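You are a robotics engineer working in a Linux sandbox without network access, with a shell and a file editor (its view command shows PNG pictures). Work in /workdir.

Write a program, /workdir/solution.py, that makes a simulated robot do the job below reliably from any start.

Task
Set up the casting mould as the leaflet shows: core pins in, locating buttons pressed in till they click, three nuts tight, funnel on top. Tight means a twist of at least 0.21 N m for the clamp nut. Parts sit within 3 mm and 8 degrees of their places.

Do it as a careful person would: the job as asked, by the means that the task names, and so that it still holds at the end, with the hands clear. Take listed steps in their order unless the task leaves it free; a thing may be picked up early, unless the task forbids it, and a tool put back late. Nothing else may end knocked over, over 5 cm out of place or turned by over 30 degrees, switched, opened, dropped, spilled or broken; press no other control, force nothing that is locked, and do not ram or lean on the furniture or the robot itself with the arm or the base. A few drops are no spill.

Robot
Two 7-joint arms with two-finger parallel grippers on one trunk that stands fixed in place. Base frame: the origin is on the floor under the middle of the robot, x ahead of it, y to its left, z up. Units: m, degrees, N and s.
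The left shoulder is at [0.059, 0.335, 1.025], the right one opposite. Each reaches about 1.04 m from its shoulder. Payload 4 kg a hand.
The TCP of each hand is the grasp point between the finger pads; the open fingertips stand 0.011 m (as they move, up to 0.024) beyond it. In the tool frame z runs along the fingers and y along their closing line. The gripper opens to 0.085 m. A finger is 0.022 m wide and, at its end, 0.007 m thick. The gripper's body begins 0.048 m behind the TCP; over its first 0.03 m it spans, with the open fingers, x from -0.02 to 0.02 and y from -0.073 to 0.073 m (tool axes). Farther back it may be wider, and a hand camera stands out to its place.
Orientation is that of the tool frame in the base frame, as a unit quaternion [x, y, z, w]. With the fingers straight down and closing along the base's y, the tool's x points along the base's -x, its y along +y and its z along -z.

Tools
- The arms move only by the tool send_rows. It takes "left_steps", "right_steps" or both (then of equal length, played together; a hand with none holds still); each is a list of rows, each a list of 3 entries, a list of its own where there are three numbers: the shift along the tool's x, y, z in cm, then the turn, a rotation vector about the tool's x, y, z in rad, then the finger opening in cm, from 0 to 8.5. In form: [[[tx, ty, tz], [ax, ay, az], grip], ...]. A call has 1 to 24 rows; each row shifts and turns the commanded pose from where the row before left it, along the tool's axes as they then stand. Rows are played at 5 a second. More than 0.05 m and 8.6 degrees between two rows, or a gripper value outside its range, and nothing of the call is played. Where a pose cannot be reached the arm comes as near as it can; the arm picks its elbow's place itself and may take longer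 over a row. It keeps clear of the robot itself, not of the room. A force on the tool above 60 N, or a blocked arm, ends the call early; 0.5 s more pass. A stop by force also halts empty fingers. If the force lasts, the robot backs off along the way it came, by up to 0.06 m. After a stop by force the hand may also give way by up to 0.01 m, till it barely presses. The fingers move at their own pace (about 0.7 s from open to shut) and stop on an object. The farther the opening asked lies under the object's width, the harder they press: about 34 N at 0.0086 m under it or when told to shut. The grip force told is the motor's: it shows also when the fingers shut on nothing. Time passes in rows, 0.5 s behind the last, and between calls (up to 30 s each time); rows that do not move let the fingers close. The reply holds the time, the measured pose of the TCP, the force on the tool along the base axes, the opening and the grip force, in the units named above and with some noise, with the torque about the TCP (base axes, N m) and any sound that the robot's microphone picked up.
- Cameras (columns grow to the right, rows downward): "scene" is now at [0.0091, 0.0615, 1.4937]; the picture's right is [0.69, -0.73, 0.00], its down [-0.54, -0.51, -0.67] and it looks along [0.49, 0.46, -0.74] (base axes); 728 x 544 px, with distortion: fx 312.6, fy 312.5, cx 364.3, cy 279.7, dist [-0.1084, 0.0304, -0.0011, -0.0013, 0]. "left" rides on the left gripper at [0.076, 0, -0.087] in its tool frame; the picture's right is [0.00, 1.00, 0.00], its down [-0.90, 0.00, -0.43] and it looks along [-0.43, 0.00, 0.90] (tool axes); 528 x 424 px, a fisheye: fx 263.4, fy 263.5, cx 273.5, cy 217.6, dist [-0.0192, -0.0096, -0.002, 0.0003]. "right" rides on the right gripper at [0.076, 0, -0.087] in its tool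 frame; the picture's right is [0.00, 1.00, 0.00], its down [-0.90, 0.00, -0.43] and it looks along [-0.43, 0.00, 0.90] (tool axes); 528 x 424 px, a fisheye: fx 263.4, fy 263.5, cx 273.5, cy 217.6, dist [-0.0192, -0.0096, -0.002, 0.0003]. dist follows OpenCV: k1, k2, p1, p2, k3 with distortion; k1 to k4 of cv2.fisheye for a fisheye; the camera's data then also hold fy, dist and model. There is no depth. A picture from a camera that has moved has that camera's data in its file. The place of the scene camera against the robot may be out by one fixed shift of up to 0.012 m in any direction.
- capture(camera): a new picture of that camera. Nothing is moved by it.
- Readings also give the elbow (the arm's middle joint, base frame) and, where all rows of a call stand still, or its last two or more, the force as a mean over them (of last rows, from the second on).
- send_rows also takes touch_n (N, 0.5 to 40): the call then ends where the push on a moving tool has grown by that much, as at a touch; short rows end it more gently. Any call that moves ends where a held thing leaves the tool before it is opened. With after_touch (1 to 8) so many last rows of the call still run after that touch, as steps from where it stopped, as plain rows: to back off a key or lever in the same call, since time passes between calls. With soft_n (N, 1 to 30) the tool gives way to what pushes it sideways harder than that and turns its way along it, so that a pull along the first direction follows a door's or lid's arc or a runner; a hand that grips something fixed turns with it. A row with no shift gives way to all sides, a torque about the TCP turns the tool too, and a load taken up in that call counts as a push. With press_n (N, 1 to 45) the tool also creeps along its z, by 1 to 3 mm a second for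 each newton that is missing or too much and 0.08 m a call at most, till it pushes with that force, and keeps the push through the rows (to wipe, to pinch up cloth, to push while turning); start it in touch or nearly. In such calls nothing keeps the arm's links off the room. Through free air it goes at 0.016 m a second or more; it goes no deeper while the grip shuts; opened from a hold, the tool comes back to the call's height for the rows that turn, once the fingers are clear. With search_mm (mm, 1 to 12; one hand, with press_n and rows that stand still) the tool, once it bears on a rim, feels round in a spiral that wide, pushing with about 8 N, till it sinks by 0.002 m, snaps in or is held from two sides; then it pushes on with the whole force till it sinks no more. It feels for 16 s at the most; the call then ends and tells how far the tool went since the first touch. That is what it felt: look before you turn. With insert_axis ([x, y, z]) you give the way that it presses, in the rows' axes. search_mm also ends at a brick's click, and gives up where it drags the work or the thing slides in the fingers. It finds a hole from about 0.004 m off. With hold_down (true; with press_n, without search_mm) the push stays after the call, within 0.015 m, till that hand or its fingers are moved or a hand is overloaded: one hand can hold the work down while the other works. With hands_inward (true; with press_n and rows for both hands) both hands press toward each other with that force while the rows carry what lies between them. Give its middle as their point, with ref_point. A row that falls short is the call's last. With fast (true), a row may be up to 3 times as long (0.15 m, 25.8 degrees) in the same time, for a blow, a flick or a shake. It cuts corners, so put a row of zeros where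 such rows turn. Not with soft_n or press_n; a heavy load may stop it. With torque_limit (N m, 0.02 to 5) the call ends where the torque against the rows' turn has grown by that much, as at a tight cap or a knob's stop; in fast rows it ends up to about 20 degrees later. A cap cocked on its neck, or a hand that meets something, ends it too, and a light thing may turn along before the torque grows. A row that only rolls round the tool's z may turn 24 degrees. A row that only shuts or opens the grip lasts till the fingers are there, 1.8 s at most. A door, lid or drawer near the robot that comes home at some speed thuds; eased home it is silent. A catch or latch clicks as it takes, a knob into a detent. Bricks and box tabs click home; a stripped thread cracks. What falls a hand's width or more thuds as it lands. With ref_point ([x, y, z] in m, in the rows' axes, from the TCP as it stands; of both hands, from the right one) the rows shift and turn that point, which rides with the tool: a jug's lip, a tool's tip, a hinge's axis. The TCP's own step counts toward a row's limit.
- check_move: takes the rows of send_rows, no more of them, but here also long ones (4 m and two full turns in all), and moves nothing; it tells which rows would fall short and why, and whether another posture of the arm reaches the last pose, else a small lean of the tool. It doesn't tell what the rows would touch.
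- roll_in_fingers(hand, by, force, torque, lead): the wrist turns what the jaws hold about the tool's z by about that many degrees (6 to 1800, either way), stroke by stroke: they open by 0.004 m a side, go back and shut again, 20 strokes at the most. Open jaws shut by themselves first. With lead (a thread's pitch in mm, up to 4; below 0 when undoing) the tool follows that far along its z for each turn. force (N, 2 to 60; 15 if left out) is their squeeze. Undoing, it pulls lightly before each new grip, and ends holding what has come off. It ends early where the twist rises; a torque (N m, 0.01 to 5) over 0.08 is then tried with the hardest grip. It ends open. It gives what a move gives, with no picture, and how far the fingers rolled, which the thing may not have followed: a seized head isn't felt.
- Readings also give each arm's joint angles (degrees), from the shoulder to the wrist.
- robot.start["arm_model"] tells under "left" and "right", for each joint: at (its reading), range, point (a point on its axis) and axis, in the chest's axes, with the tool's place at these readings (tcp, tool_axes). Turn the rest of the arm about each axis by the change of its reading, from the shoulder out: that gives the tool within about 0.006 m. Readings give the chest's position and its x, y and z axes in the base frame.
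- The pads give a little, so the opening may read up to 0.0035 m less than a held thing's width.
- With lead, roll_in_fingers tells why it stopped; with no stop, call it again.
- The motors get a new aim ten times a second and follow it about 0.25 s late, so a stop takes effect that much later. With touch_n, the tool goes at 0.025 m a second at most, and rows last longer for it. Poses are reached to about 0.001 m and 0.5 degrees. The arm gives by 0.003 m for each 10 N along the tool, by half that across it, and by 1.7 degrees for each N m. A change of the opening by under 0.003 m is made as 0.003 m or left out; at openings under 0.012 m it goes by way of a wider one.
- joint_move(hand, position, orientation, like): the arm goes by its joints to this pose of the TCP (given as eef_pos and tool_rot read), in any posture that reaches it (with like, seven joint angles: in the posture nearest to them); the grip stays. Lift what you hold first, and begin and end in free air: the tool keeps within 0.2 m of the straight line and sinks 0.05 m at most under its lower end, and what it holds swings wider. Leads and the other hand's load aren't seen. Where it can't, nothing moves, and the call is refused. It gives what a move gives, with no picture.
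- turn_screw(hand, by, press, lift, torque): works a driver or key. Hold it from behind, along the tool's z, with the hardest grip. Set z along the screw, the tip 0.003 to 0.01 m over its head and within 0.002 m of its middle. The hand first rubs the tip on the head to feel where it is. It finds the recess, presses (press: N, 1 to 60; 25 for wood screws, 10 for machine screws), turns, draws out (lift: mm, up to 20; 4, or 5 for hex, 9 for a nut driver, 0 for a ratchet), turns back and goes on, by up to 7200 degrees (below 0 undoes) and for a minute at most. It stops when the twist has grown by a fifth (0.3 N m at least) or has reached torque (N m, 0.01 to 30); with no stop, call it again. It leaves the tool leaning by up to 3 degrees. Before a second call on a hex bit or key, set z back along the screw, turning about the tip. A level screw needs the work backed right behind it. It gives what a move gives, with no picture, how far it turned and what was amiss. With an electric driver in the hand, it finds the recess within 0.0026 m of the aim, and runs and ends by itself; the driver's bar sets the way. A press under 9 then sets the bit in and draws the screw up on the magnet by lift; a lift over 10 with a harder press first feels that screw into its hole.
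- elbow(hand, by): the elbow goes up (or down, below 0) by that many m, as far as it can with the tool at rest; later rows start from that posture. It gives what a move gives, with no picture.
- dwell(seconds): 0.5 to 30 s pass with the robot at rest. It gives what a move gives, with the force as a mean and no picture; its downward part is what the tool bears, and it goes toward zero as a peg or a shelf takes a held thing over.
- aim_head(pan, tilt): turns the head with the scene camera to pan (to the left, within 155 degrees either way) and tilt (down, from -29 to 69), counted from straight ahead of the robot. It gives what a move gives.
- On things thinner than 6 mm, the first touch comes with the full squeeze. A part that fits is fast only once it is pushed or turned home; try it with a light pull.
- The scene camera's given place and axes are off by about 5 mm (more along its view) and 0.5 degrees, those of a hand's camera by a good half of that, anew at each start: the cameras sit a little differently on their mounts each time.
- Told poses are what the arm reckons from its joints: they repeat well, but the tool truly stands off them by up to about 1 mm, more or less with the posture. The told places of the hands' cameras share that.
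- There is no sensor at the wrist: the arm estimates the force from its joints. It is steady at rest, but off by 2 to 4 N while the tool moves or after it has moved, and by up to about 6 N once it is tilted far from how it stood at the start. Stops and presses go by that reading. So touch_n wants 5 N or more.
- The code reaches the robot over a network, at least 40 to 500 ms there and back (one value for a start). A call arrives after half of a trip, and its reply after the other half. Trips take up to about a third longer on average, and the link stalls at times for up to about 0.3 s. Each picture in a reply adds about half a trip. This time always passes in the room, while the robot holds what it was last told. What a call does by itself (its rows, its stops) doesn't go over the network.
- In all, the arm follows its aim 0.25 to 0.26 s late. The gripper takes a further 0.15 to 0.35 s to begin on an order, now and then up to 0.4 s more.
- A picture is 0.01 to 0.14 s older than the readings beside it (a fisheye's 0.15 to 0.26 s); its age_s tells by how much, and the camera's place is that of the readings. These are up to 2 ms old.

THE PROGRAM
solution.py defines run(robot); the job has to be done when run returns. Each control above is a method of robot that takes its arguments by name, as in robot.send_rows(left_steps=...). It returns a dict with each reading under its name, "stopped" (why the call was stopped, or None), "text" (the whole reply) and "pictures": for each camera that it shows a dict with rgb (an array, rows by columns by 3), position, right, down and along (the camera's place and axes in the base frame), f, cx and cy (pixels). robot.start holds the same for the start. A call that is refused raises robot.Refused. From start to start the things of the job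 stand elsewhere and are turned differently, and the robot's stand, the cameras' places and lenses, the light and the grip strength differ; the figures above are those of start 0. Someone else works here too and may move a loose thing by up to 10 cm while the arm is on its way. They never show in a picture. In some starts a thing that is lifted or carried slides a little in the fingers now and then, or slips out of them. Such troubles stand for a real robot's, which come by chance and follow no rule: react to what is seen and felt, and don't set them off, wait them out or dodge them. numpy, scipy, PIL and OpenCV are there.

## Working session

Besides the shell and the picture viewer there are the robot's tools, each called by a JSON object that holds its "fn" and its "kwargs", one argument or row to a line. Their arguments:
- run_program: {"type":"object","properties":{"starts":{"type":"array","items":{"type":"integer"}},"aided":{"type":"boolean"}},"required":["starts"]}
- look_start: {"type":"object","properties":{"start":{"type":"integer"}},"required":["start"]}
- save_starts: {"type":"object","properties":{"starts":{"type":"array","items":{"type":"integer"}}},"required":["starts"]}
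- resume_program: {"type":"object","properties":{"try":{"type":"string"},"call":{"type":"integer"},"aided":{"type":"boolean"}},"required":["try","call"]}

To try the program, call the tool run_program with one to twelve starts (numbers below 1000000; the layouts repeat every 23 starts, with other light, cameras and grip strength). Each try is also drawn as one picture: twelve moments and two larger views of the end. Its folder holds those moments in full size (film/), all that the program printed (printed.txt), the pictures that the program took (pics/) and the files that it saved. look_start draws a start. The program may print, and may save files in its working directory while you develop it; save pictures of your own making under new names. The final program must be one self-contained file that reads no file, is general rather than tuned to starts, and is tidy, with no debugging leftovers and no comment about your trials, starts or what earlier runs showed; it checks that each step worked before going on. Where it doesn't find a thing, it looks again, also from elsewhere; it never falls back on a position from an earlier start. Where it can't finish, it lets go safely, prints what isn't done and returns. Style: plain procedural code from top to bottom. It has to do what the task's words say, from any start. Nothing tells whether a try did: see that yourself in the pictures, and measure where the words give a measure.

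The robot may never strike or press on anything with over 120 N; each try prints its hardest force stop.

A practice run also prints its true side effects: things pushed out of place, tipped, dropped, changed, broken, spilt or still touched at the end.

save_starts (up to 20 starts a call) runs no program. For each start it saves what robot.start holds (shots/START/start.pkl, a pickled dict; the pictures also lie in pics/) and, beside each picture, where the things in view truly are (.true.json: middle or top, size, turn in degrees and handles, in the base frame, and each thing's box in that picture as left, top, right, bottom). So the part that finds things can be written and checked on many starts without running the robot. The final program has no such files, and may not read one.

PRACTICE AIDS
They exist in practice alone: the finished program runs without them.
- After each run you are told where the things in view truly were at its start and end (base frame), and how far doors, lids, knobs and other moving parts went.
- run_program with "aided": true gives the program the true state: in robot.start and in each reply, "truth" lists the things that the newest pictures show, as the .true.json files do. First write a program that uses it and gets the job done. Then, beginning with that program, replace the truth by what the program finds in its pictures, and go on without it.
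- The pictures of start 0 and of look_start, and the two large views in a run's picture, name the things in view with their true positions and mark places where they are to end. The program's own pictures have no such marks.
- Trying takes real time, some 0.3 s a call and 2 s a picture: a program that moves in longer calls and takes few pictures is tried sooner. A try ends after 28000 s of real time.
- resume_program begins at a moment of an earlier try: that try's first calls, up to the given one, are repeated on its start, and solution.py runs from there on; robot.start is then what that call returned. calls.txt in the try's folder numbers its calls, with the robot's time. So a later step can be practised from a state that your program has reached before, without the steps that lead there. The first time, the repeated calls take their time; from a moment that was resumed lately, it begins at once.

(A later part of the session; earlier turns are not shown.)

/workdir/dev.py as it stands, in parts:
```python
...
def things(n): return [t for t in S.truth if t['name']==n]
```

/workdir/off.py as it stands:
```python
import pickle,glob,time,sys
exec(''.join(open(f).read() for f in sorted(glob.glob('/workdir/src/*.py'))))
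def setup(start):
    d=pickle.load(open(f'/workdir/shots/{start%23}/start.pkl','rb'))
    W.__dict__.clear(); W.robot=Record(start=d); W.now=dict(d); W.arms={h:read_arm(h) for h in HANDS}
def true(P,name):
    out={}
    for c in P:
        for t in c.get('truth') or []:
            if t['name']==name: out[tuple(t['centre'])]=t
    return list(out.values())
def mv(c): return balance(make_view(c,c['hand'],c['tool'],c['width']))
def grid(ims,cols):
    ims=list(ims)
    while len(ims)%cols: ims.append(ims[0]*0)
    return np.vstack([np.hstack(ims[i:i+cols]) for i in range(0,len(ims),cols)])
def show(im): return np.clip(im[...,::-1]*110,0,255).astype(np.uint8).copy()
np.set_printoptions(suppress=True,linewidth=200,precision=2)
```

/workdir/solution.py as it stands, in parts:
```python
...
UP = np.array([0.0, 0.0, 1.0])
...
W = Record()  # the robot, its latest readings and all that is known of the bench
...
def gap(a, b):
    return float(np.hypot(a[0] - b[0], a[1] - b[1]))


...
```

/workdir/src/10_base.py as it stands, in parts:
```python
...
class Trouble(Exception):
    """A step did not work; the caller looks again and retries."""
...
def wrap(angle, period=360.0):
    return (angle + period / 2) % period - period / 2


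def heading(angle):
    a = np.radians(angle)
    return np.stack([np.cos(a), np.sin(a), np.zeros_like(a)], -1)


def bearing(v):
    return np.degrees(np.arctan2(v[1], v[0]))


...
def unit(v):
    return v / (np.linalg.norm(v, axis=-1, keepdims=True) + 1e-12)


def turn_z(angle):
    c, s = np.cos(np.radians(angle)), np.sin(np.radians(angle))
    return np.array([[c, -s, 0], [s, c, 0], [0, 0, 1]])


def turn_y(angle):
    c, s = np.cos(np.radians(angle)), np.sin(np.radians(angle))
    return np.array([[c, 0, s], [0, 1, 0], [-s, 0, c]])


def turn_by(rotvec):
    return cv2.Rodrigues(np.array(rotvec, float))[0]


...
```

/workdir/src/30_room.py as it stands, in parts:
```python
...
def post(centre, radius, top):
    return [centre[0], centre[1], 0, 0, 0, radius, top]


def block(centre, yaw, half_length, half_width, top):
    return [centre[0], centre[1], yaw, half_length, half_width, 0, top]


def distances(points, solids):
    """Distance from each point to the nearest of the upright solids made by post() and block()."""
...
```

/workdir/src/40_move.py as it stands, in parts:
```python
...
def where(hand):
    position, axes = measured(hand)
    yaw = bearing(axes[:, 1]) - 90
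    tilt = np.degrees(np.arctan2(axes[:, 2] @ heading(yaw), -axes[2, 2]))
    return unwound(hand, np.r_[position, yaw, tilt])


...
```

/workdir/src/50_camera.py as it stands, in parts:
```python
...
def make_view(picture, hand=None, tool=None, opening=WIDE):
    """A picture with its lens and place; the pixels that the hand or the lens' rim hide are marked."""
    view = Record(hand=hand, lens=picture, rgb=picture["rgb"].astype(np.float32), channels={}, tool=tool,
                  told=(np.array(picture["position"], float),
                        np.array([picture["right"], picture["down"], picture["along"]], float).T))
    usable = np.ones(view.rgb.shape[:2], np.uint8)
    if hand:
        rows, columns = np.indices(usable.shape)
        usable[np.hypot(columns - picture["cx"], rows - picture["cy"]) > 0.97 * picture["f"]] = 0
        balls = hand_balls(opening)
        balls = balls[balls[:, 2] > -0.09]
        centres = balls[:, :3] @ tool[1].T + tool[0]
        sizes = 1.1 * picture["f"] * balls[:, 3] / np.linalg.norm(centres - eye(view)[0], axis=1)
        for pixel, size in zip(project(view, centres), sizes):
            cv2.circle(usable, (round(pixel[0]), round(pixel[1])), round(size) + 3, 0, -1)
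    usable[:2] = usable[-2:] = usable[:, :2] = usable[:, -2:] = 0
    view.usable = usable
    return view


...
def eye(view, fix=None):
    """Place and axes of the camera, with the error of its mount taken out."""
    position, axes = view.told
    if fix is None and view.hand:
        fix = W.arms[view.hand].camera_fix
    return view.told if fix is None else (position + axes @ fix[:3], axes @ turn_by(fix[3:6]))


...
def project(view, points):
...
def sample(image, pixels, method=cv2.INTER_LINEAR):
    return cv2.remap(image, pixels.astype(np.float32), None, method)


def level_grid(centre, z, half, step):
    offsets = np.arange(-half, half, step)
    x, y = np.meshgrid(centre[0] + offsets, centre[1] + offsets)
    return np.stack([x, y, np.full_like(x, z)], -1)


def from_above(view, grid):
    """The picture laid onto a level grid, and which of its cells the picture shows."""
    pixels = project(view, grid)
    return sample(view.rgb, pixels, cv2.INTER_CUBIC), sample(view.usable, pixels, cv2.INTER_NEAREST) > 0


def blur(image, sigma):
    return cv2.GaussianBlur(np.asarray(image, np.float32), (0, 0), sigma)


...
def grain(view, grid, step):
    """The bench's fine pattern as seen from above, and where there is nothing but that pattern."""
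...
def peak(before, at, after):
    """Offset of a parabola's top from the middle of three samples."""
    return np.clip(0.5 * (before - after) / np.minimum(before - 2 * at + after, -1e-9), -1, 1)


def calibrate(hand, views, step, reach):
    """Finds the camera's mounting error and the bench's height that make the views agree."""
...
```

View /workdir/v/a.png

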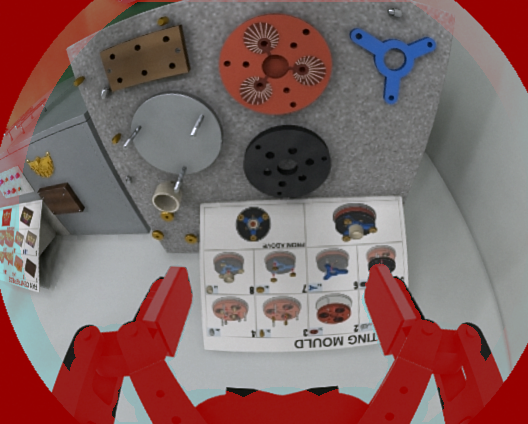

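```bash
cd /workdir; python3 - <<'E'
import re
s=open('src/50_camera.py').read()
s=s.replace('''usable[np.hypot(columns - picture["cx"], rows - picture["cy"]) > 0.97 * picture["f"]] = 0''','''usable[np.hypot(columns - columns.mean(), rows - rows.mean()) > 0.5 * usable.shape[1]] = 0''')
open('src/50_camera.py','w').write(s)
E
cat > src/60_shapes.py <<'E'


# ---------------------------------------------------------------- the parts' shapes

STUD_CIRCLE, BUTTON_CIRCLE, PIN_CIRCLE = 0.064, 0.040, 0.036
TABLE_TOP, STUD_TOP, HALF, PLATE, RACK_TOP = 0.014, 0.074, 0.016, 0.008, 0.016
THIRDS = np.array([0.0, 120.0, 240.0])
RACK_HOLES = np.array([[x, y, RACK_TOP] for y in (-0.021, 0.021) for x in (-0.048, 0, 0.048)])


def wall(centre, radius, low, high, hole=False, sign=1, arc=(0, 360)):
    """Points along an upright round wall: rows of x, y, low, high, outward x and y, sign of the contrast."""
    count = max(10, int(np.radians(arc[1] - arc[0]) * radius / 0.004))
    out = heading(arc[0] + (np.arange(count) + 0.5) * (arc[1] - arc[0]) / count)[:, :2]
    return np.c_[centre[:2] + radius * out, np.tile([low, high], (count, 1)), -out if hole else out, [sign] * count]


def straight_wall(start, end, low, high):
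    """Like wall(), for a flat face that has the part on its left."""
    count = int(gap(start, end) / 0.004)
    out = unit(np.array([end[1] - start[1], start[0] - end[0]]))
    return np.c_[np.linspace(start[:2], end[:2], count), np.tile([low, high, *out, 1], (count, 1))]


def holes(circle, first, radius, z, sign=1):
    return [wall(circle * heading(a), radius, z, z, True, sign) for a in first + THIRDS]


def lathe(*profile, at=(0, 0, 0)):
    """A convex turned piece from (radius, height) pairs in mm, from the bottom up."""
    profile = [(0, profile[0][1]), *profile, (0, profile[-1][1])]
    return Record(at=np.array(at, float), profile=np.array(profile) / 1000)


def shape(channel, radius, height, walls=(), pieces=(), sign=1, contrast=0.1, period=120):
    return Record(channel=channel, radius=radius, height=height, pieces=pieces, sign=sign, contrast=contrast,
                  period=period, walls=np.vstack(walls) if walls else np.zeros((0, 7)))


def plate_walls():
    walls = [wall(0 * UP, 0.018, 0, PLATE, True)]
    for a in THIRDS:
        along, across = heading(a), 0.01 * heading(a + 90)
        walls += [wall(STUD_CIRCLE * along, 0.01, 0, PLATE, arc=(a - 90, a + 90)),
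                  wall(STUD_CIRCLE * along, 0.0048, PLATE, PLATE, True),
                  wall(0 * UP, 0.03, 0, PLATE, arc=(a + 28, a + 92)),
                  straight_wall(0.033 * along - across, STUD_CIRCLE * along - across, 0, PLATE),
                  straight_wall(STUD_CIRCLE * along + across, 0.033 * along + across, 0, PLATE)]
    return walls


def rack_walls():
    corners = np.array([[1, 1], [-1, 1], [-1, -1], [1, -1], [1, 1]]) * [0.068, 0.036]
    return ([straight_wall(a, b, 0, RACK_TOP) for a, b in zip(corners, corners[1:])]
            + [wall(hole, 0.005, RACK_TOP, RACK_TOP, True) for hole in RACK_HOLES])


def studs(lowest):
    return [lathe((4, 1000 * lowest), (4, 73), (3, 74), at=STUD_CIRCLE * heading(a)) for a in THIRDS]


SHAPES = {
    "table": shape("light", 0.08, TABLE_TOP, [wall(0 * UP, 0.08, TABLE_TOP, TABLE_TOP, sign=0)], studs(0.016),
                   sign=0, contrast=0.05),
    "lower": shape("red", 0.075, HALF, [wall(0 * UP, 0.075, 0, HALF), wall(0 * UP, 0.018, HALF, HALF, True),
                                        *holes(STUD_CIRCLE, 0, 0.0048, HALF), *holes(BUTTON_CIRCLE, 0, 0.0045, HALF),
                                        *holes(PIN_CIRCLE, 60, 0.0045, HALF)]),
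    "upper": shape("dark", 0.075, HALF, [wall(0 * UP, 0.075, 0, HALF), wall(0 * UP, 0.018, HALF, HALF, True, -1),
                                         *holes(STUD_CIRCLE, 0, 0.0048, HALF, -1),
                                         *holes(BUTTON_CIRCLE, 0, 0.0075, HALF, -1),
                                         *holes(PIN_CIRCLE, 60, 0.0075, HALF, -1)]),
    "plate": shape("blue", 0.074, PLATE, plate_walls()),
    "rack": shape("red", 0.077, RACK_TOP, rack_walls(), contrast=0.05, period=180),
    "funnel": shape("ivory", 0.027, 0.046, pieces=[lathe((16, 0), (16, 10)), lathe((21, 10), (27, 17), (27, 46))],
                    contrast=0.05, period=0),
    "nut": shape("yellow", 0.015, 0.014, [wall(0 * UP, 0.0042, 0.014, 0.014, True)],
                 [lathe((8, 0), (8, 5)), lathe((14, 5), (15, 6), (15, 13), (14, 14))], period=0),
    "pin": shape("yellow", 0.0065, 0.024, period=0,
                 pieces=[lathe((3, 0), (4, 1), (4, 8)), lathe((6.5, 8), (6.5, 20), (4.5, 24))]),
    "button": shape("light", 0.0065, 0.02, sign=0, contrast=0.06, period=0,
                    pieces=[lathe((3, 0), (4, 1), (4, 8)), lathe((6.5, 8), (6.5, 17.5), (4.5, 20))]),
}


def part(kind, position, axes=None):
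    """A part's origin is the middle of its underside, and its z points up when it stands as in the mould."""
    return Record(kind=kind, shape=SHAPES[kind], position=np.array(position, float),
                  axes=np.eye(3) if axes is None else axes, score=0.0)


def middle(thing):
    return thing.position + thing.axes[:, 2] * thing.shape.height / 2


def yaw_of(thing):
    return bearing(thing.axes[:, 0])


def lying(thing):
    return abs(thing.axes[2, 2]) < 0.7
E
cat > src/65_fit.py <<'E'


# ---------------------------------------------------------------- fitting shapes to pictures

def channel(view, name):
    """An image in which a part of that colour is brighter than what lies around it."""
    if name not in view.channels:
        red, green, blue = np.moveaxis(blur(view.rgb, 0.6), 2, 0)
        light = (red + green + blue) / 3
        view.channels[name] = {"red": red - (green + blue) / 2, "blue": blue - red, "yellow": (red + green) / 2 - blue,
                               "ivory": 3 * ((red + green) / 2 - blue), "light": np.log(light + 0.1),
                               "dark": -np.log(light + 0.05)}[name]
    return view.channels[name]


def lathe_outline(piece, camera):
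    """Points and outward normals along the outline of a turned piece, all in the part's frame."""
    camera = camera - piece.at
    radius, height = piece.profile.T
    slope = unit(np.c_[np.diff(height), -np.diff(radius)])

    def ring(k, angles):
        out = heading(angles)
        facing = [(slope[j, 0] * (out @ camera - radius[k]) + slope[j, 1] * (camera[2] - height[k])) for j in (k - 1, k)]
        normals = [slope[j, 0] * out + slope[j, 1] * UP for j in (k - 1, k)]
        normal = np.abs(facing[1])[:, None] * normals[0] + np.abs(facing[0])[:, None] * normals[1]
        return np.c_[radius[k] * out + height[k] * UP, unit(normal)][facing[0] * facing[1] < 0]

    spacing = 0.0012 if radius.max() < 0.01 else 0.0025
    found = [ring(k, np.arange(0, 360, np.degrees(spacing / radius[k]))) for k in range(1, len(radius) - 1)]
    for k in range(1, len(radius) - 2):
        cosine = (radius[k] - slope[k, 1] * (camera[2] - height[k]) / slope[k, 0]) / np.hypot(*camera[:2])
        count = int(gap(piece.profile[k], piece.profile[k + 1]) / spacing)
        steps = piece.profile[k] + np.outer((np.arange(count) + 0.5) / max(count, 1), piece.profile[k + 1] - piece.profile[k])
        for side in (-1, 1) if abs(cosine) < 1 else ():
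            out = heading(bearing(camera) + side * np.degrees(np.arccos(cosine)))
            found.append(np.c_[steps[:, :1] * out + steps[:, 1:] * UP, np.tile(slope[k, 0] * out + slope[k, 1] * UP, (count, 1))])
    found = np.vstack(found)
    return found[:, :3] + piece.at, found[:, 3:]


def overlaps(piece, points, camera):
    """Which of the lines of sight to the points pass through the piece."""
    sight = unit(points - camera)
    centre = piece.at + piece.profile[:, 1].mean() * UP
    size = np.hypot(piece.profile[:, 0].max(), np.ptp(piece.profile[:, 1]) / 2)
    along = (sight @ (centre - camera))[:, None] + np.linspace(-size, size, 41)
    probes = camera + sight[:, None] * along[..., None] - piece.at
    allowed = np.interp(probes[..., 2], piece.profile[1:-1, 1], piece.profile[1:-1, 0], left=-1, right=-1)
    return (np.hypot(probes[..., 0], probes[..., 1]) < allowed + 0.0003).any(1)


def outline(thing, view, solids=()):
    """The part's visible edges: points, their pixels, outward directions in the picture, signs of contrast."""
    form, position = thing.shape, eye(view)[0]
    camera = (position - thing.position) @ thing.axes
    walls = form.walls
    seen = ((camera[:2] - walls[:, :2]) * walls[:, 4:6]).sum(1) > 0
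    points = np.c_[walls[:, :2], np.where(seen, walls[:, 2], walls[:, 3])]
    out = np.c_[walls[:, 4:6], np.zeros(len(walls))]
    normals = unit(np.cross(np.cross(UP, out), points - camera))
    normals *= np.sign((normals * out).sum(1))[:, None]
    edges = [np.c_[points, normals, walls[:, 6]]]
    for piece in form.pieces:
        points, normals = lathe_outline(piece, camera)
        free = np.ones(len(points), bool)
        for other in form.pieces:
            if other is not piece and gap(other.at, piece.at) < 0.001:
                free &= ~overlaps(other, points, camera)
        edges.append(np.c_[points, normals, np.full(len(points), form.sign)][free])
    edges = np.vstack(edges)
    points, normals = edges[:, :3] @ thing.axes.T + thing.position, edges[:, 3:6] @ thing.axes.T
    pixels = project(view, points)
    shown = sample(view.usable, pixels[None], cv2.INTER_NEAREST)[0] > 0
    near = [solid for solid in solids if gap(solid, thing.position) < 0.2 and solid[6] > points[:, 2].min()]
    if near:
        probes = points[:, None] + unit(position - points)[:, None] * np.arange(0.003, 0.1, 0.004)[:, None]
        shown &= distances(probes.reshape(-1, 3), near).reshape(len(points), -1).min(1) > 0.0007
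    directions = unit(project(view, points + 0.0005 * normals) - pixels)
    return Record(points=points[shown], pixels=pixels[shown], directions=directions[shown], signs=edges[shown, 6],
                  share=shown.mean())


def edge_strength(view, thing, edges, pixels):
    """How sharply the part's colour ends at the pixels (any number of sets of them, in rows)."""
    image = channel(view, thing.shape.channel)
    drop = sample(image, pixels - 0.7 * edges.directions) - sample(image, pixels + 0.7 * edges.directions)
    return np.where(edges.signs == 0, np.abs(drop), drop * edges.signs) / thing.shape.contrast


def moved(thing, shift, rotvec=(0, 0, 0)):
    """A copy, shifted and turned about its middle."""
    turn, centre = turn_by(rotvec), middle(thing)
    copy = Record(**vars(thing))
    copy.position, copy.axes = centre + shift + turn @ (thing.position - centre), turn @ thing.axes
    return copy


def search(thing, views, reach, step, turns=(0,), solids=()):
    """The best place for the part among level shifts within reach and the given turns."""
    shifts = level_grid([0, 0], 0, reach + step / 2, step).reshape(-1, 3)
    best = (-np.inf, thing)
    for turn in turns:
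        trial = moved(thing, 0, np.radians(turn) * UP)
        total, count = np.zeros(len(shifts)), 20
        for view in views:
            edges = outline(trial, view, solids)
            if len(edges.points):
                slide = [(project(view, edges.points + 0.001 * axis) - edges.pixels) / 0.001 for axis in np.eye(3)[:2]]
                pixels = edges.pixels + shifts[:, :1, None] * slide[0] + shifts[:, 1:2, None] * slide[1]
                total += np.tanh(edge_strength(view, trial, edges, pixels)).sum(1)
                count += len(edges.points)
        if total.max() / count > best[0]:
            best = (total.max() / count, moved(trial, shifts[total.argmax()]))
    best[1].score = best[0]
    return best[1]


def refine(thing, views, freedom, solids=(), frame=np.eye(3), ranges=(4, 3, 2, 1.5, 1.5)):
    """Fits the part to the edges near it. freedom: how far it may shift along and turn about the frame's axes.

    The score is the share of its visible outline that lies on an edge; share is how much of it is visible.
    """
    freedom = np.maximum(np.r_[freedom[:3], np.radians(freedom[3:])], 1e-7)
    so_far = np.zeros(6)
    for reach in ranges:
        offsets = np.arange(-reach - 0.5, reach + 0.6, 0.5)
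        rows, misses, weights, shares = [], [], [], [0.0]
        for view in views:
            edges = outline(thing, view, solids)
            shares.append(edges.share)
            if len(edges.points) < 5:
                continue
            strength = edge_strength(view, thing, edges, edges.pixels + offsets[:, None, None] * edges.directions)
            best = 1 + (strength * np.exp(-0.5 * (offsets[:, None] / reach) ** 2))[1:-1].argmax(0)
            around = [strength[best + k, np.arange(len(best))] for k in (-1, 0, 1)]
            misses.append(offsets[best] + 0.5 * peak(*around))
            weights.append(np.clip(around[1], 0, 1) ** 2 * (around[1] >= np.maximum(around[0], around[2])))
            pull = np.stack([((project(view, edges.points + 1e-4 * axis) - edges.pixels) * edges.directions).sum(1)
                             for axis in np.eye(3)], 1) / 1e-4
            rows.append(np.c_[pull @ frame, np.cross(edges.points - middle(thing), pull) @ frame])
        if not rows:
            thing.score = thing.share = 0.0
            return thing
        rows, misses, weights, step = np.vstack(rows), np.concatenate(misses), np.concatenate(weights), np.zeros(6)
        for _ in range(4):
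            trust = weights / (1 + ((misses - rows @ step) / (0.3 * reach)) ** 2)
            step = np.linalg.solve(rows.T @ (rows * trust[:, None]) + np.diag(freedom ** -2),
                                   rows.T @ (trust * misses) - so_far * freedom ** -2)
        so_far += step
        thing = moved(thing, frame @ step[:3], frame @ step[3:])
        thing.score, thing.share = float(np.mean(weights * (np.abs(misses - rows @ step) < 1))), max(shares)
    return thing
E
cat >> off.py <<'E'
NAMES={'table':'mould table','lower':'lower mould half','upper':'upper mould half','plate':'clamp plate','funnel':'pouring funnel','nut':'clamp nut','pin':'core pin','button':'locating button'}
def tpart(kind,t,top=0.87):
    c=np.array(t['centre'])
    if t['tilt']>45:
        ax=turn_z(t['yaw'])@turn_y(90); return part(kind,np.r_[c[:2],top+0.0065]-ax[:,2]*SHAPES[kind].height/2,ax)
    return part(kind,np.r_[c[:2],top+t['foot_top_z'][0]-0.87],turn_z(t['yaw']+90))
def draw(thing,view,size=300,solids=(),half=None):
    e=outline(thing,view,solids); c=project(view,middle(thing)); 
    if not len(e.pixels): return np.zeros((size,size,3),np.uint8)
    half=half or np.abs(e.pixels-c).max()*1.15+5; k=size/2/half
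    M=np.array([[k,0,size/2-k*c[0]],[0,k,size/2-k*c[1]]])
    im=cv2.warpAffine(show(view.rgb),M,(size,size),flags=cv2.INTER_CUBIC)
    for p in e.pixels@M[:,:2].T+M[:,2]:
        if 0<=p[0]<size-1 and 0<=p[1]<size-1: im[int(round(p[1])),int(round(p[0]))]=(0,255,0)
    cv2.putText(im,'%.2f'%thing.score,(3,14),0,0.5,(0,255,255))
    return im
E
cat > t_fit.py <<'E'
exec(open('off.py').read())
ims=[]
for s in (22,):
    setup(s); P=pickle.load(open(f'runs/010_start{s}/pics.pkl','rb'))
    W.middle=np.array(true(P,'lower mould half')[0]['centre']); W.top=0.87
    V=[mv(c) for c in P if c['hand']=='left']
    for step,reach in((0.0015,0.016),(0.0012,0.004)): calibrate('left',V,step,reach)
    for kind in NAMES:
        for t in true(P,NAMES[kind]):
            a=tpart(kind,t,W.top); t0=time.time()
            b=search(a,V,0.003,0.001,range(0,360,15) if lying(a) else (0,))
            b=refine(b,V,[.005,.005,0.005*(a.shape.radius>0.03),0,0,10*(a.shape.period>0 or lying(a))])
            print(kind,(middle(b)-middle(a))*1000,round(wrap(yaw_of(b)-yaw_of(a)),1) if not lying(a) else round(wrap(bearing(b.axes[:,2])-t['yaw'])),round(b.score,2),round(time.time()-t0,2))
            ims.append(draw(b,V[0],260))
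cv2.imwrite('v/a.png',grid(ims,5))
E
python3 t_fit.py
```

```text
table [-0.11  0.07 -1.37] 0.1 0.59 0.06
lower [-0.2   0.36 -0.08] -0.7 0.58 0.03
upper [ 0.83  0.81 -1.93] 0.0 0.68 0.03
plate [0.21 0.35 1.98] 0.2 0.08 0.03
funnel [-0.64 -2.13 -0.  ] 0.0 0.37 0.04
nut [-0.24  0.91 -0.  ] 0.0 0.4 0.04
nut [ 0.7  -0.63  0.  ] -0.0 0.43 0.04
nut [ 2.27 -2.35  0.  ] 0.0 0.37 0.04
pin [-0.82  1.13  0.  ] -0.0 0.38 0.04
pin [ 1.37 -0.4  -0.  ] -0.0 0.39 0.04
pin [ 0.78 -2.   -0.  ] 0.0 0.38 0.04
button [ 1.42 -3.41  0.  ] 146 0.46 0.18
button [-2.23  1.83 -0.  ] -13 0.56 0.16
button [-2.82 -3.35  0.  ] -90 0.44 0.16
```

View /workdir/v/a.png

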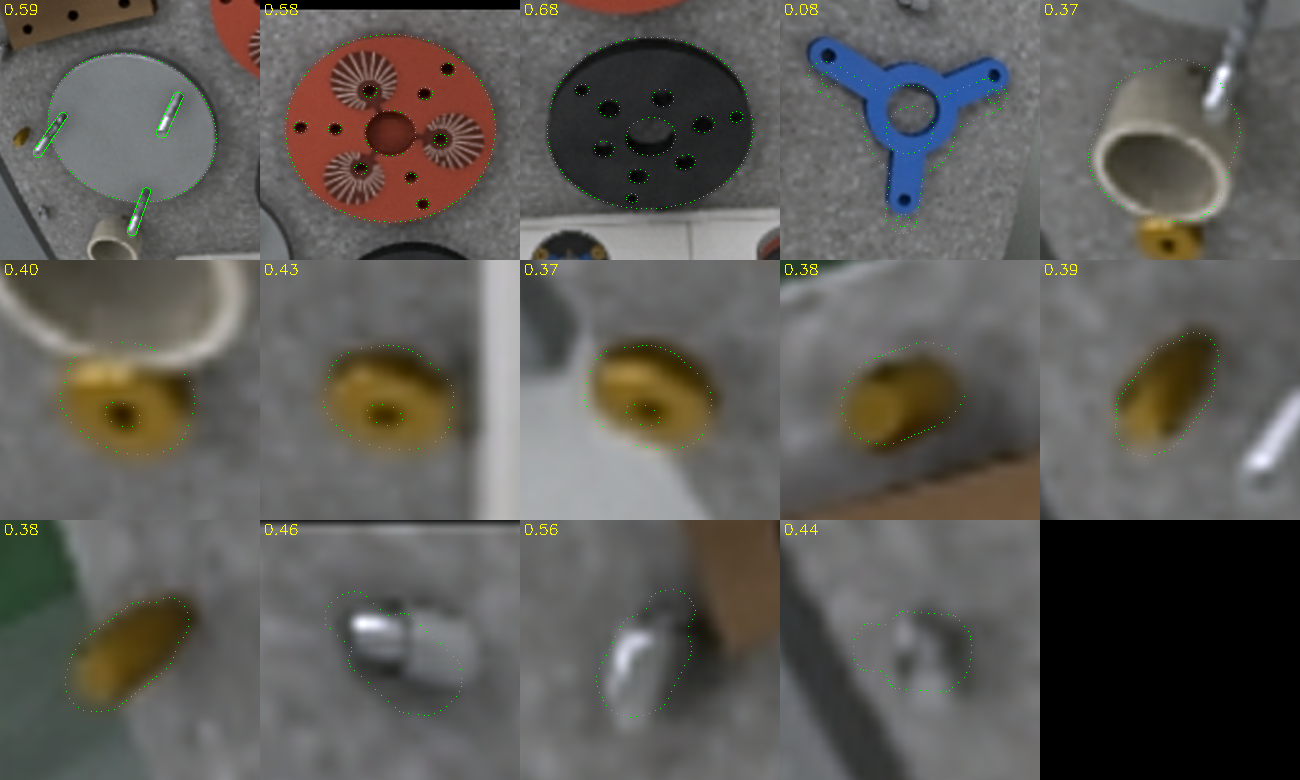

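```bash
cd /workdir; python3 - <<'E'
s=open('src/65_fit.py').read()
s=s.replace('''"yellow": (red + green) / 2 - blue,
                               "ivory": 3 * ((red + green) / 2 - blue), "light"''','''"yellow": yellow,
                               "ivory": 3 * yellow, "light"''').replace('''        view.channels[name] = {''','''        yellow = ((red + green) / 2 - blue) / (light + 0.3)
        view.channels[name] = {''')
open('src/65_fit.py','w').write(s)
E
cat > src/70_find.py <<'E'


# ---------------------------------------------------------------- finding things

def ramp(value, low, high):
    return np.clip((value - low) / (high - low), 0, 1)


def colour_likeness(kind, colours):
    """How much each pixel has the part's colour, from 0 to 1."""
    red, green, blue = np.moveaxis(np.maximum(colours, 0.02), -1, 0)
    light, warmth, yellowness = (red + green + blue) / 3, 1 - green / red, 1 - blue / green
    if kind == "lower":
        return ramp(warmth, 0.35, 0.48)
    if kind == "upper":
        return ramp(light, 0.6, 0.45) * ramp(np.maximum(abs(warmth), abs(yellowness)), 0.35, 0.25)
    if kind == "plate":
        return ramp(1 - red / blue, 0.3, 0.5)
    if kind == "rack":
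        return ramp(warmth, 0.1, 0.17) * ramp(warmth, 0.44, 0.36) * ramp(yellowness, 0.12, 0.22) * ramp(yellowness, 0.62, 0.5)
    if kind == "funnel":
        return ramp(yellowness, 0.04, 0.09) * ramp(yellowness, 0.38, 0.28) * ramp(warmth, 0.16, 0.1)
    if kind in ("nut", "pin"):
        return ramp(yellowness, 0.38, 0.55) * ramp(warmth, 0.5, 0.4)
    return ramp(np.maximum(abs(warmth), abs(yellowness)), 0.2, 0.12) * ramp(light, 0.55, 0.7)


def solids_of(thing):
    """Upright solids that enclose the part."""
    form, at, z = thing.shape, thing.position, thing.position[2]
    if lying(thing):
        return [post(middle(thing), np.hypot(form.radius, form.height / 2), middle(thing)[2] + form.radius)]
    if thing.kind == "table":
        return [post(at, form.radius, z + TABLE_TOP)] + [post(stud, 0.0045, z + STUD_TOP) for stud in stud_places(thing)]
    if thing.kind == "rack":
        return [block(at, yaw_of(thing), 0.068, 0.036, z + RACK_TOP)]
    if thing.kind == "plate":
        return [post(at, 0.03, z + PLATE)] + [block(at + 0.05 * heading(a), a, 0.024, 0.01, z + PLATE)
                                              for a in yaw_of(thing) + THIRDS]
    return [post(at, form.radius, middle(thing)[2] + form.height / 2)]


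def stud_places(table):
    return table.position + STUD_CIRCLE * heading(yaw_of(table) + THIRDS)


def uncovered(view, things):
    """The pixels that show neither the hand nor one of the things."""
    free = view.usable.copy()
    out = heading(np.arange(0, 360, 15))
    for x, y, yaw, length, breadth, radius, top in [solid for thing in things for solid in solids_of(thing)]:
        rim = (np.sign(out) * [length, breadth, 0] + (radius + 0.003) * out) @ turn_z(yaw).T + [x, y, 0]
        pixels = project(view, np.vstack([rim + W.top * UP, rim + (top + 0.002) * UP]))
        cv2.fillConvexPoly(free, cv2.convexHull(pixels.round().astype(np.int32)), 0)
    return free


def local_mean(values, weights, kernel):
    total = cv2.filter2D(weights.astype(np.float32), -1, kernel, borderType=cv2.BORDER_CONSTANT)
    inside = cv2.filter2D((values * weights).astype(np.float32), -1, kernel, borderType=cv2.BORDER_CONSTANT)
    return inside / np.maximum(total, 0.3 * kernel.sum())


def ring_kernel(inner, outer, step):
    offsets = step * np.arange(-int(outer / step), int(outer / step) + 1)
    radius = np.hypot(offsets, offsets[:, None])
    return ((radius >= inner) & (radius <= outer)).astype(np.float32)


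def likeness_map(kind, views, grid, step, known):
    """How much the part's look is seen around each cell of the grid."""
    total, count = np.zeros(grid.shape[:2]), np.zeros(grid.shape[:2])
    for view in views:
        pixels = project(view, grid)
        colours = sample(view.rgb, pixels, cv2.INTER_CUBIC)
        shown = sample(uncovered(view, known), pixels, cv2.INTER_NEAREST) > 0
        likeness = colour_likeness(kind, blur(colours, 0.7))
        if kind in ("table", "button") and (shown & on_bench(grid)).any():
            light = np.log(np.maximum(colours.mean(2), 0.05))
            coarse = 0.006 if kind == "button" else 0.004
            detail = np.abs(blur(light, 0.001 / step) - blur(light * shown, coarse / step) / (blur(shown, coarse / step) + 1e-3))
            detail = blur(detail * shown, 0.004 / step) / (blur(shown, 0.004 / step) + 0.01)
            detail /= np.median(detail[shown & on_bench(grid)]) + 1e-6
            likeness = ramp(detail, 1.0, 4.0) if kind == "button" else likeness * ramp(detail, 0.9, 0.5)
        weight = shown * (0.3 / np.linalg.norm(grid - eye(view)[0], axis=2)) ** 2
        total, count = total + likeness * weight, count + weight
    likeness, shown = total / np.maximum(count, 1e-6), count > 0
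    inner, outer = {"plate": (0.019, 0.029), "rack": (0, 0.04), "funnel": (0, 0.025), "pin": (0, 0.005),
                    "button": (0, 0.007), "nut": (0, 0.014)}.get(kind, (0, 0.075))
    inside = local_mean(likeness, shown, ring_kernel(inner, outer, step))
    around = ring_kernel(outer + 0.006, outer + 0.014, step)
    return inside - 0.5 * local_mean(likeness, shown, around) - (kind == "plate") * local_mean(likeness, shown, ring_kernel(0, 0.012, step))


def candidates(kind, views, centre, reach, known, count=1, base=0.0):
    """The likeliest places of parts of a kind that stand at height base over the bench, each with its likeness."""
    form = SHAPES[kind]
    step = 0.002 if form.radius > 0.02 else 0.0015
    level = {"pin": 0.013, "button": 0.006, "funnel": 0.035}.get(kind, form.height)
    grid = level_grid(centre, W.top + base + level, reach + form.radius + 0.02, step)
    likeness = likeness_map(kind, views, grid, step, known)
    likeness[~on_bench(grid) | (np.linalg.norm(grid[..., :2] - centre[:2], axis=2) > reach)] = 0
    found = []
    for _ in range(count):
        cell = np.unravel_index(likeness.argmax(), likeness.shape)
        found.append((grid[cell] - level * UP, float(likeness[cell])))
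        likeness[np.linalg.norm(grid - grid[cell], axis=2) < max(1.8 * form.radius, 0.02)] = 0
    return found


def on_bench(points, margin=0.0):
    """Which points lie over the open part of the bench top, at least margin from its edge and the leaflet."""
    if W.bench is None:
        return np.ones(points.shape[:-1], bool)
    local = (points - W.bench.centre) @ turn_z(W.bench.yaw)
    inside = (np.abs(local[..., :2]) < W.bench.half - margin).all(-1)
    left, right, foot = W.bench.leaflet
    return inside & ~((local[..., 0] > left - margin) & (local[..., 0] < right + margin) & (local[..., 1] > foot - margin))


def find_bench(views):
    """The bench top's rectangle, from where the views agree on its grain, and the leaflet that stands on it."""
    step = 0.0015
    grid = level_grid(W.middle, W.top, 0.62, step)
    grains = [grain(view, grid, step) for view in views]
    agree, power = np.zeros(grid.shape[:2]), np.zeros(grid.shape[:2])
    for (first, first_plain), (second, second_plain) in combinations(grains, 2):
        both = first_plain & second_plain
        agree += first * second * both
        power += (first ** 2 + second ** 2) / 2 * both
    power, typical = blur(power, 4), np.percentile(power[power > 0], 75)
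    granite = (blur(agree, 4) > 0.3 * power) & (blur(agree, 4) > 0.08 * typical) & (sum(plain for _, plain in grains) > 1)
    granite = cv2.morphologyEx(granite.astype(np.uint8), cv2.MORPH_OPEN, ring_kernel(0, 0.009, step).astype(np.uint8))
    W.dbg=granite
    joined = largest(cv2.dilate(granite, ring_kernel(0, 0.04, step).astype(np.uint8))) & (granite > 0)
    centre, size, yaw = cv2.minAreaRect(grid[joined][:, :2].astype(np.float32))
    bench = Record(centre=np.r_[centre, W.top], yaw=yaw, half=np.array(size) / 2 + 0.004, leaflet=(0, 0, 1))
    W.bench = bench
    tops = [from_above(view, grid) for view in views]
    white = sum((colours.min(2) > 1.3) & shown for colours, shown in tops) > 0.6 * sum(shown for _, shown in tops)
    sheet = grid[largest(cv2.morphologyEx((white & on_bench(grid)).astype(np.uint8), cv2.MORPH_OPEN, np.ones((3, 3))))]
    turns = round((bearing(sheet.mean(0) - W.middle) - 90 - yaw) / 90)
    bench.yaw, bench.half = yaw + 90 * turns, np.roll(bench.half, turns)
    local = (sheet - bench.centre) @ turn_z(bench.yaw)
    foot = np.percentile(local[:, 1], 0.5)
    along = local[local[:, 1] < foot + 0.015, 0]
    bench.leaflet = (along.min(), along.max(), foot)


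def largest(mask):
    count, labels, stats, _ = cv2.connectedComponentsWithStats(mask.astype(np.uint8))
    if count < 2:
        raise Trouble("the bench or the leaflet is not seen")
    return labels == 1 + stats[1:, cv2.CC_STAT_AREA].argmax()
E
cat > t_find.py <<'E'
exec(open('off.py').read())
ims=[]
for s in (1,4,22):
    setup(s); P=pickle.load(open(f'runs/010_start{s}/pics.pkl','rb')); W.bench=None
    W.middle=np.array(true(P,'lower mould half')[0]['centre']); W.top=0.87
    T=true(P,'mould table')[0]; loc=lambda p: ((p-np.array(T['centre']))@turn_z(T['yaw']))[:2]*1000
    h=P[1]['hand']
    V=[mv(c) for c in P if c['hand']==h]
    for step,reach in((0.0015,0.016),(0.0012,0.004)): calibrate(h,V,step,reach)
    t0=time.time(); find_bench(V); b=W.bench
    print(s,loc(b.centre),b.half*1000,round(wrap(b.yaw-T['yaw']),1),np.array(b.leaflet)*1000+loc(b.centre)[[0,0,1]],round(time.time()-t0,1))
    ims.append(cv2.resize(W.dbg*255,(400,400)))
    known=[]
    for kind,n in (('lower',1),('upper',1),('plate',1),('rack',1),('table',1),('funnel',1),('nut',3),('pin',3),('button',3)):
        t0=time.time()
        C=candidates(kind,V,b.centre,0.42,known,n+(3 if kind=='button' else 1))
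        tr=true(P,NAMES[kind]) if kind!='rack' else []
        print('  ',kind,[(round(v,2),round(1000*min([gap(p,t['centre']) for t in tr]+[9]))) for p,v in C],round(time.time()-t0,1))
        for p,v in C[:n]:
            th=part(kind,p)
            if kind=='button': continue
            if th.shape.period: th=search(th,V,0.006,0.002,np.arange(0,th.shape.period,3))
            else: th=search(th,V,0.006,0.0015)
            th=refine(th,V,[.005,.005,0,0,0,5*(th.shape.period>0)]); known.append(th)
            if th.shape.period: print('      ',loc(th.position),round(wrap(yaw_of(th)-T['yaw']-90,th.shape.period),1),round(th.score,2))
    g=level_grid(b.centre,W.top+0.006,0.4,0.0015); m=likeness_map('button',V,g,0.0015,known)*on_bench(g)
    ims.append(cv2.resize(np.clip(m*400,0,255).astype(np.uint8),(400,400)))
cv2.imwrite('v/a.png',grid(ims[0::2]+ims[1::2],3))
E
python3 t_find.py
```

```text
1 [-141.     76.75] [310.   304.75] 0.0 [-432.     3.   176.5] 1.3
   lower [(0.78, 0), (0.01, 299)] 0.3
       [-170.    -99.81] 20.7 0.48
   upper [(0.97, 2), (0.35, 399)] 0.3
       [-179.46   78.53] -13.4 0.5
   plate [(0.83, 17), (0.0, 243)] 0.3
       [-376.79   14.05] -58.6 0.56
   rack [(0.74, 9000), (0.08, 9000)] 0.3
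       [  -8.2  -142.66] -89.9 0.2
   table [(0.72, 1), (0.51, 398)] 0.4
       [ 0.5  -0.15] -0.4 0.52
   funnel [(0.82, 12), (0.57, 398)] 0.2
   nut [(0.97, 3), (0.96, 2), (0.94, 5), (0.21, 47)] 0.3
   pin [(0.89, 1), (0.88, 2), (0.87, 1), (0.0, 107)] 0.3
   button [(0.91, 4), (0.86, 5), (0.82, 32), (0.79, 153), (0.79, 299), (0.79, 181)] 0.6
4 [-86.11 -66.67] [387.68 365.22] 20.6 [ 38.15  97.86 135.59] 1.2
   lower [(0.78, 3), (0.01, 366)] 0.2
       [-167.91  -99.3 ] 19.8 0.58
   upper [(0.96, 7), (0.48, 575)] 0.2
       [-177.42   79.5 ] -14.9 0.71
   plate [(0.82, 18), (0.12, 406)] 0.2
       [-368.31  -52.41] 31.3 0.56
   rack [(0.79, 9000), (0.12, 9000)] 0.2
       [  -7.02 -142.79] -89.8 0.19
   table [(0.75, 252), (0.71, 11)] 0.4
       [248.87 -18.62] -57.8 0.17
   funnel [(0.73, 21), (0.66, 31)] 0.2
   nut [(0.93, 6), (0.87, 3), (0.84, 6), (0.29, 46)] 0.4
   pin [(0.96, 3), (0.96, 6), (0.86, 6), (0.4, 33)] 0.3
   button [(0.9, 72), (0.9, 3), (0.84, 2), (0.84, 102), (0.83, 6), (0.82, 465)] 0.6
22 [-80.16  19.34] [385.76 239.16] 2.3 [-420.81 -125.12  182.95] 1.2
   lower [(0.77, 1), (0.01, 294)] 0.3
       [-170.33 -100.23] 20.8 0.6
   upper [(0.97, 2), (0.2, 182)] 0.3
       [-180.48   78.11] -15.6 0.61
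   plate [(0.84, 15), (0.19, 416)] 0.2
       [-340.69 -116.54] 2.7 0.47
   rack [(0.78, 9000), (0.23, 9000)] 0.2
       [ -11.44 -142.91] 90.0 0.27
   table [(0.77, 1), (0.75, 238)] 0.3
       [-0.45 -0.57] 0.2 0.58
   funnel [(0.81, 13), (0.66, 374)] 0.2
   nut [(0.89, 9), (0.41, 20), (0.37, 209), (0.29, 395)] 0.4
   pin [(0.97, 0), (0.95, 1), (0.59, 223), (0.4, 83)] 0.4
   button [(0.93, 69), (0.91, 38), (0.9, 3), (0.87, 161), (0.82, 5), (0.82, 79)] 0.4
```

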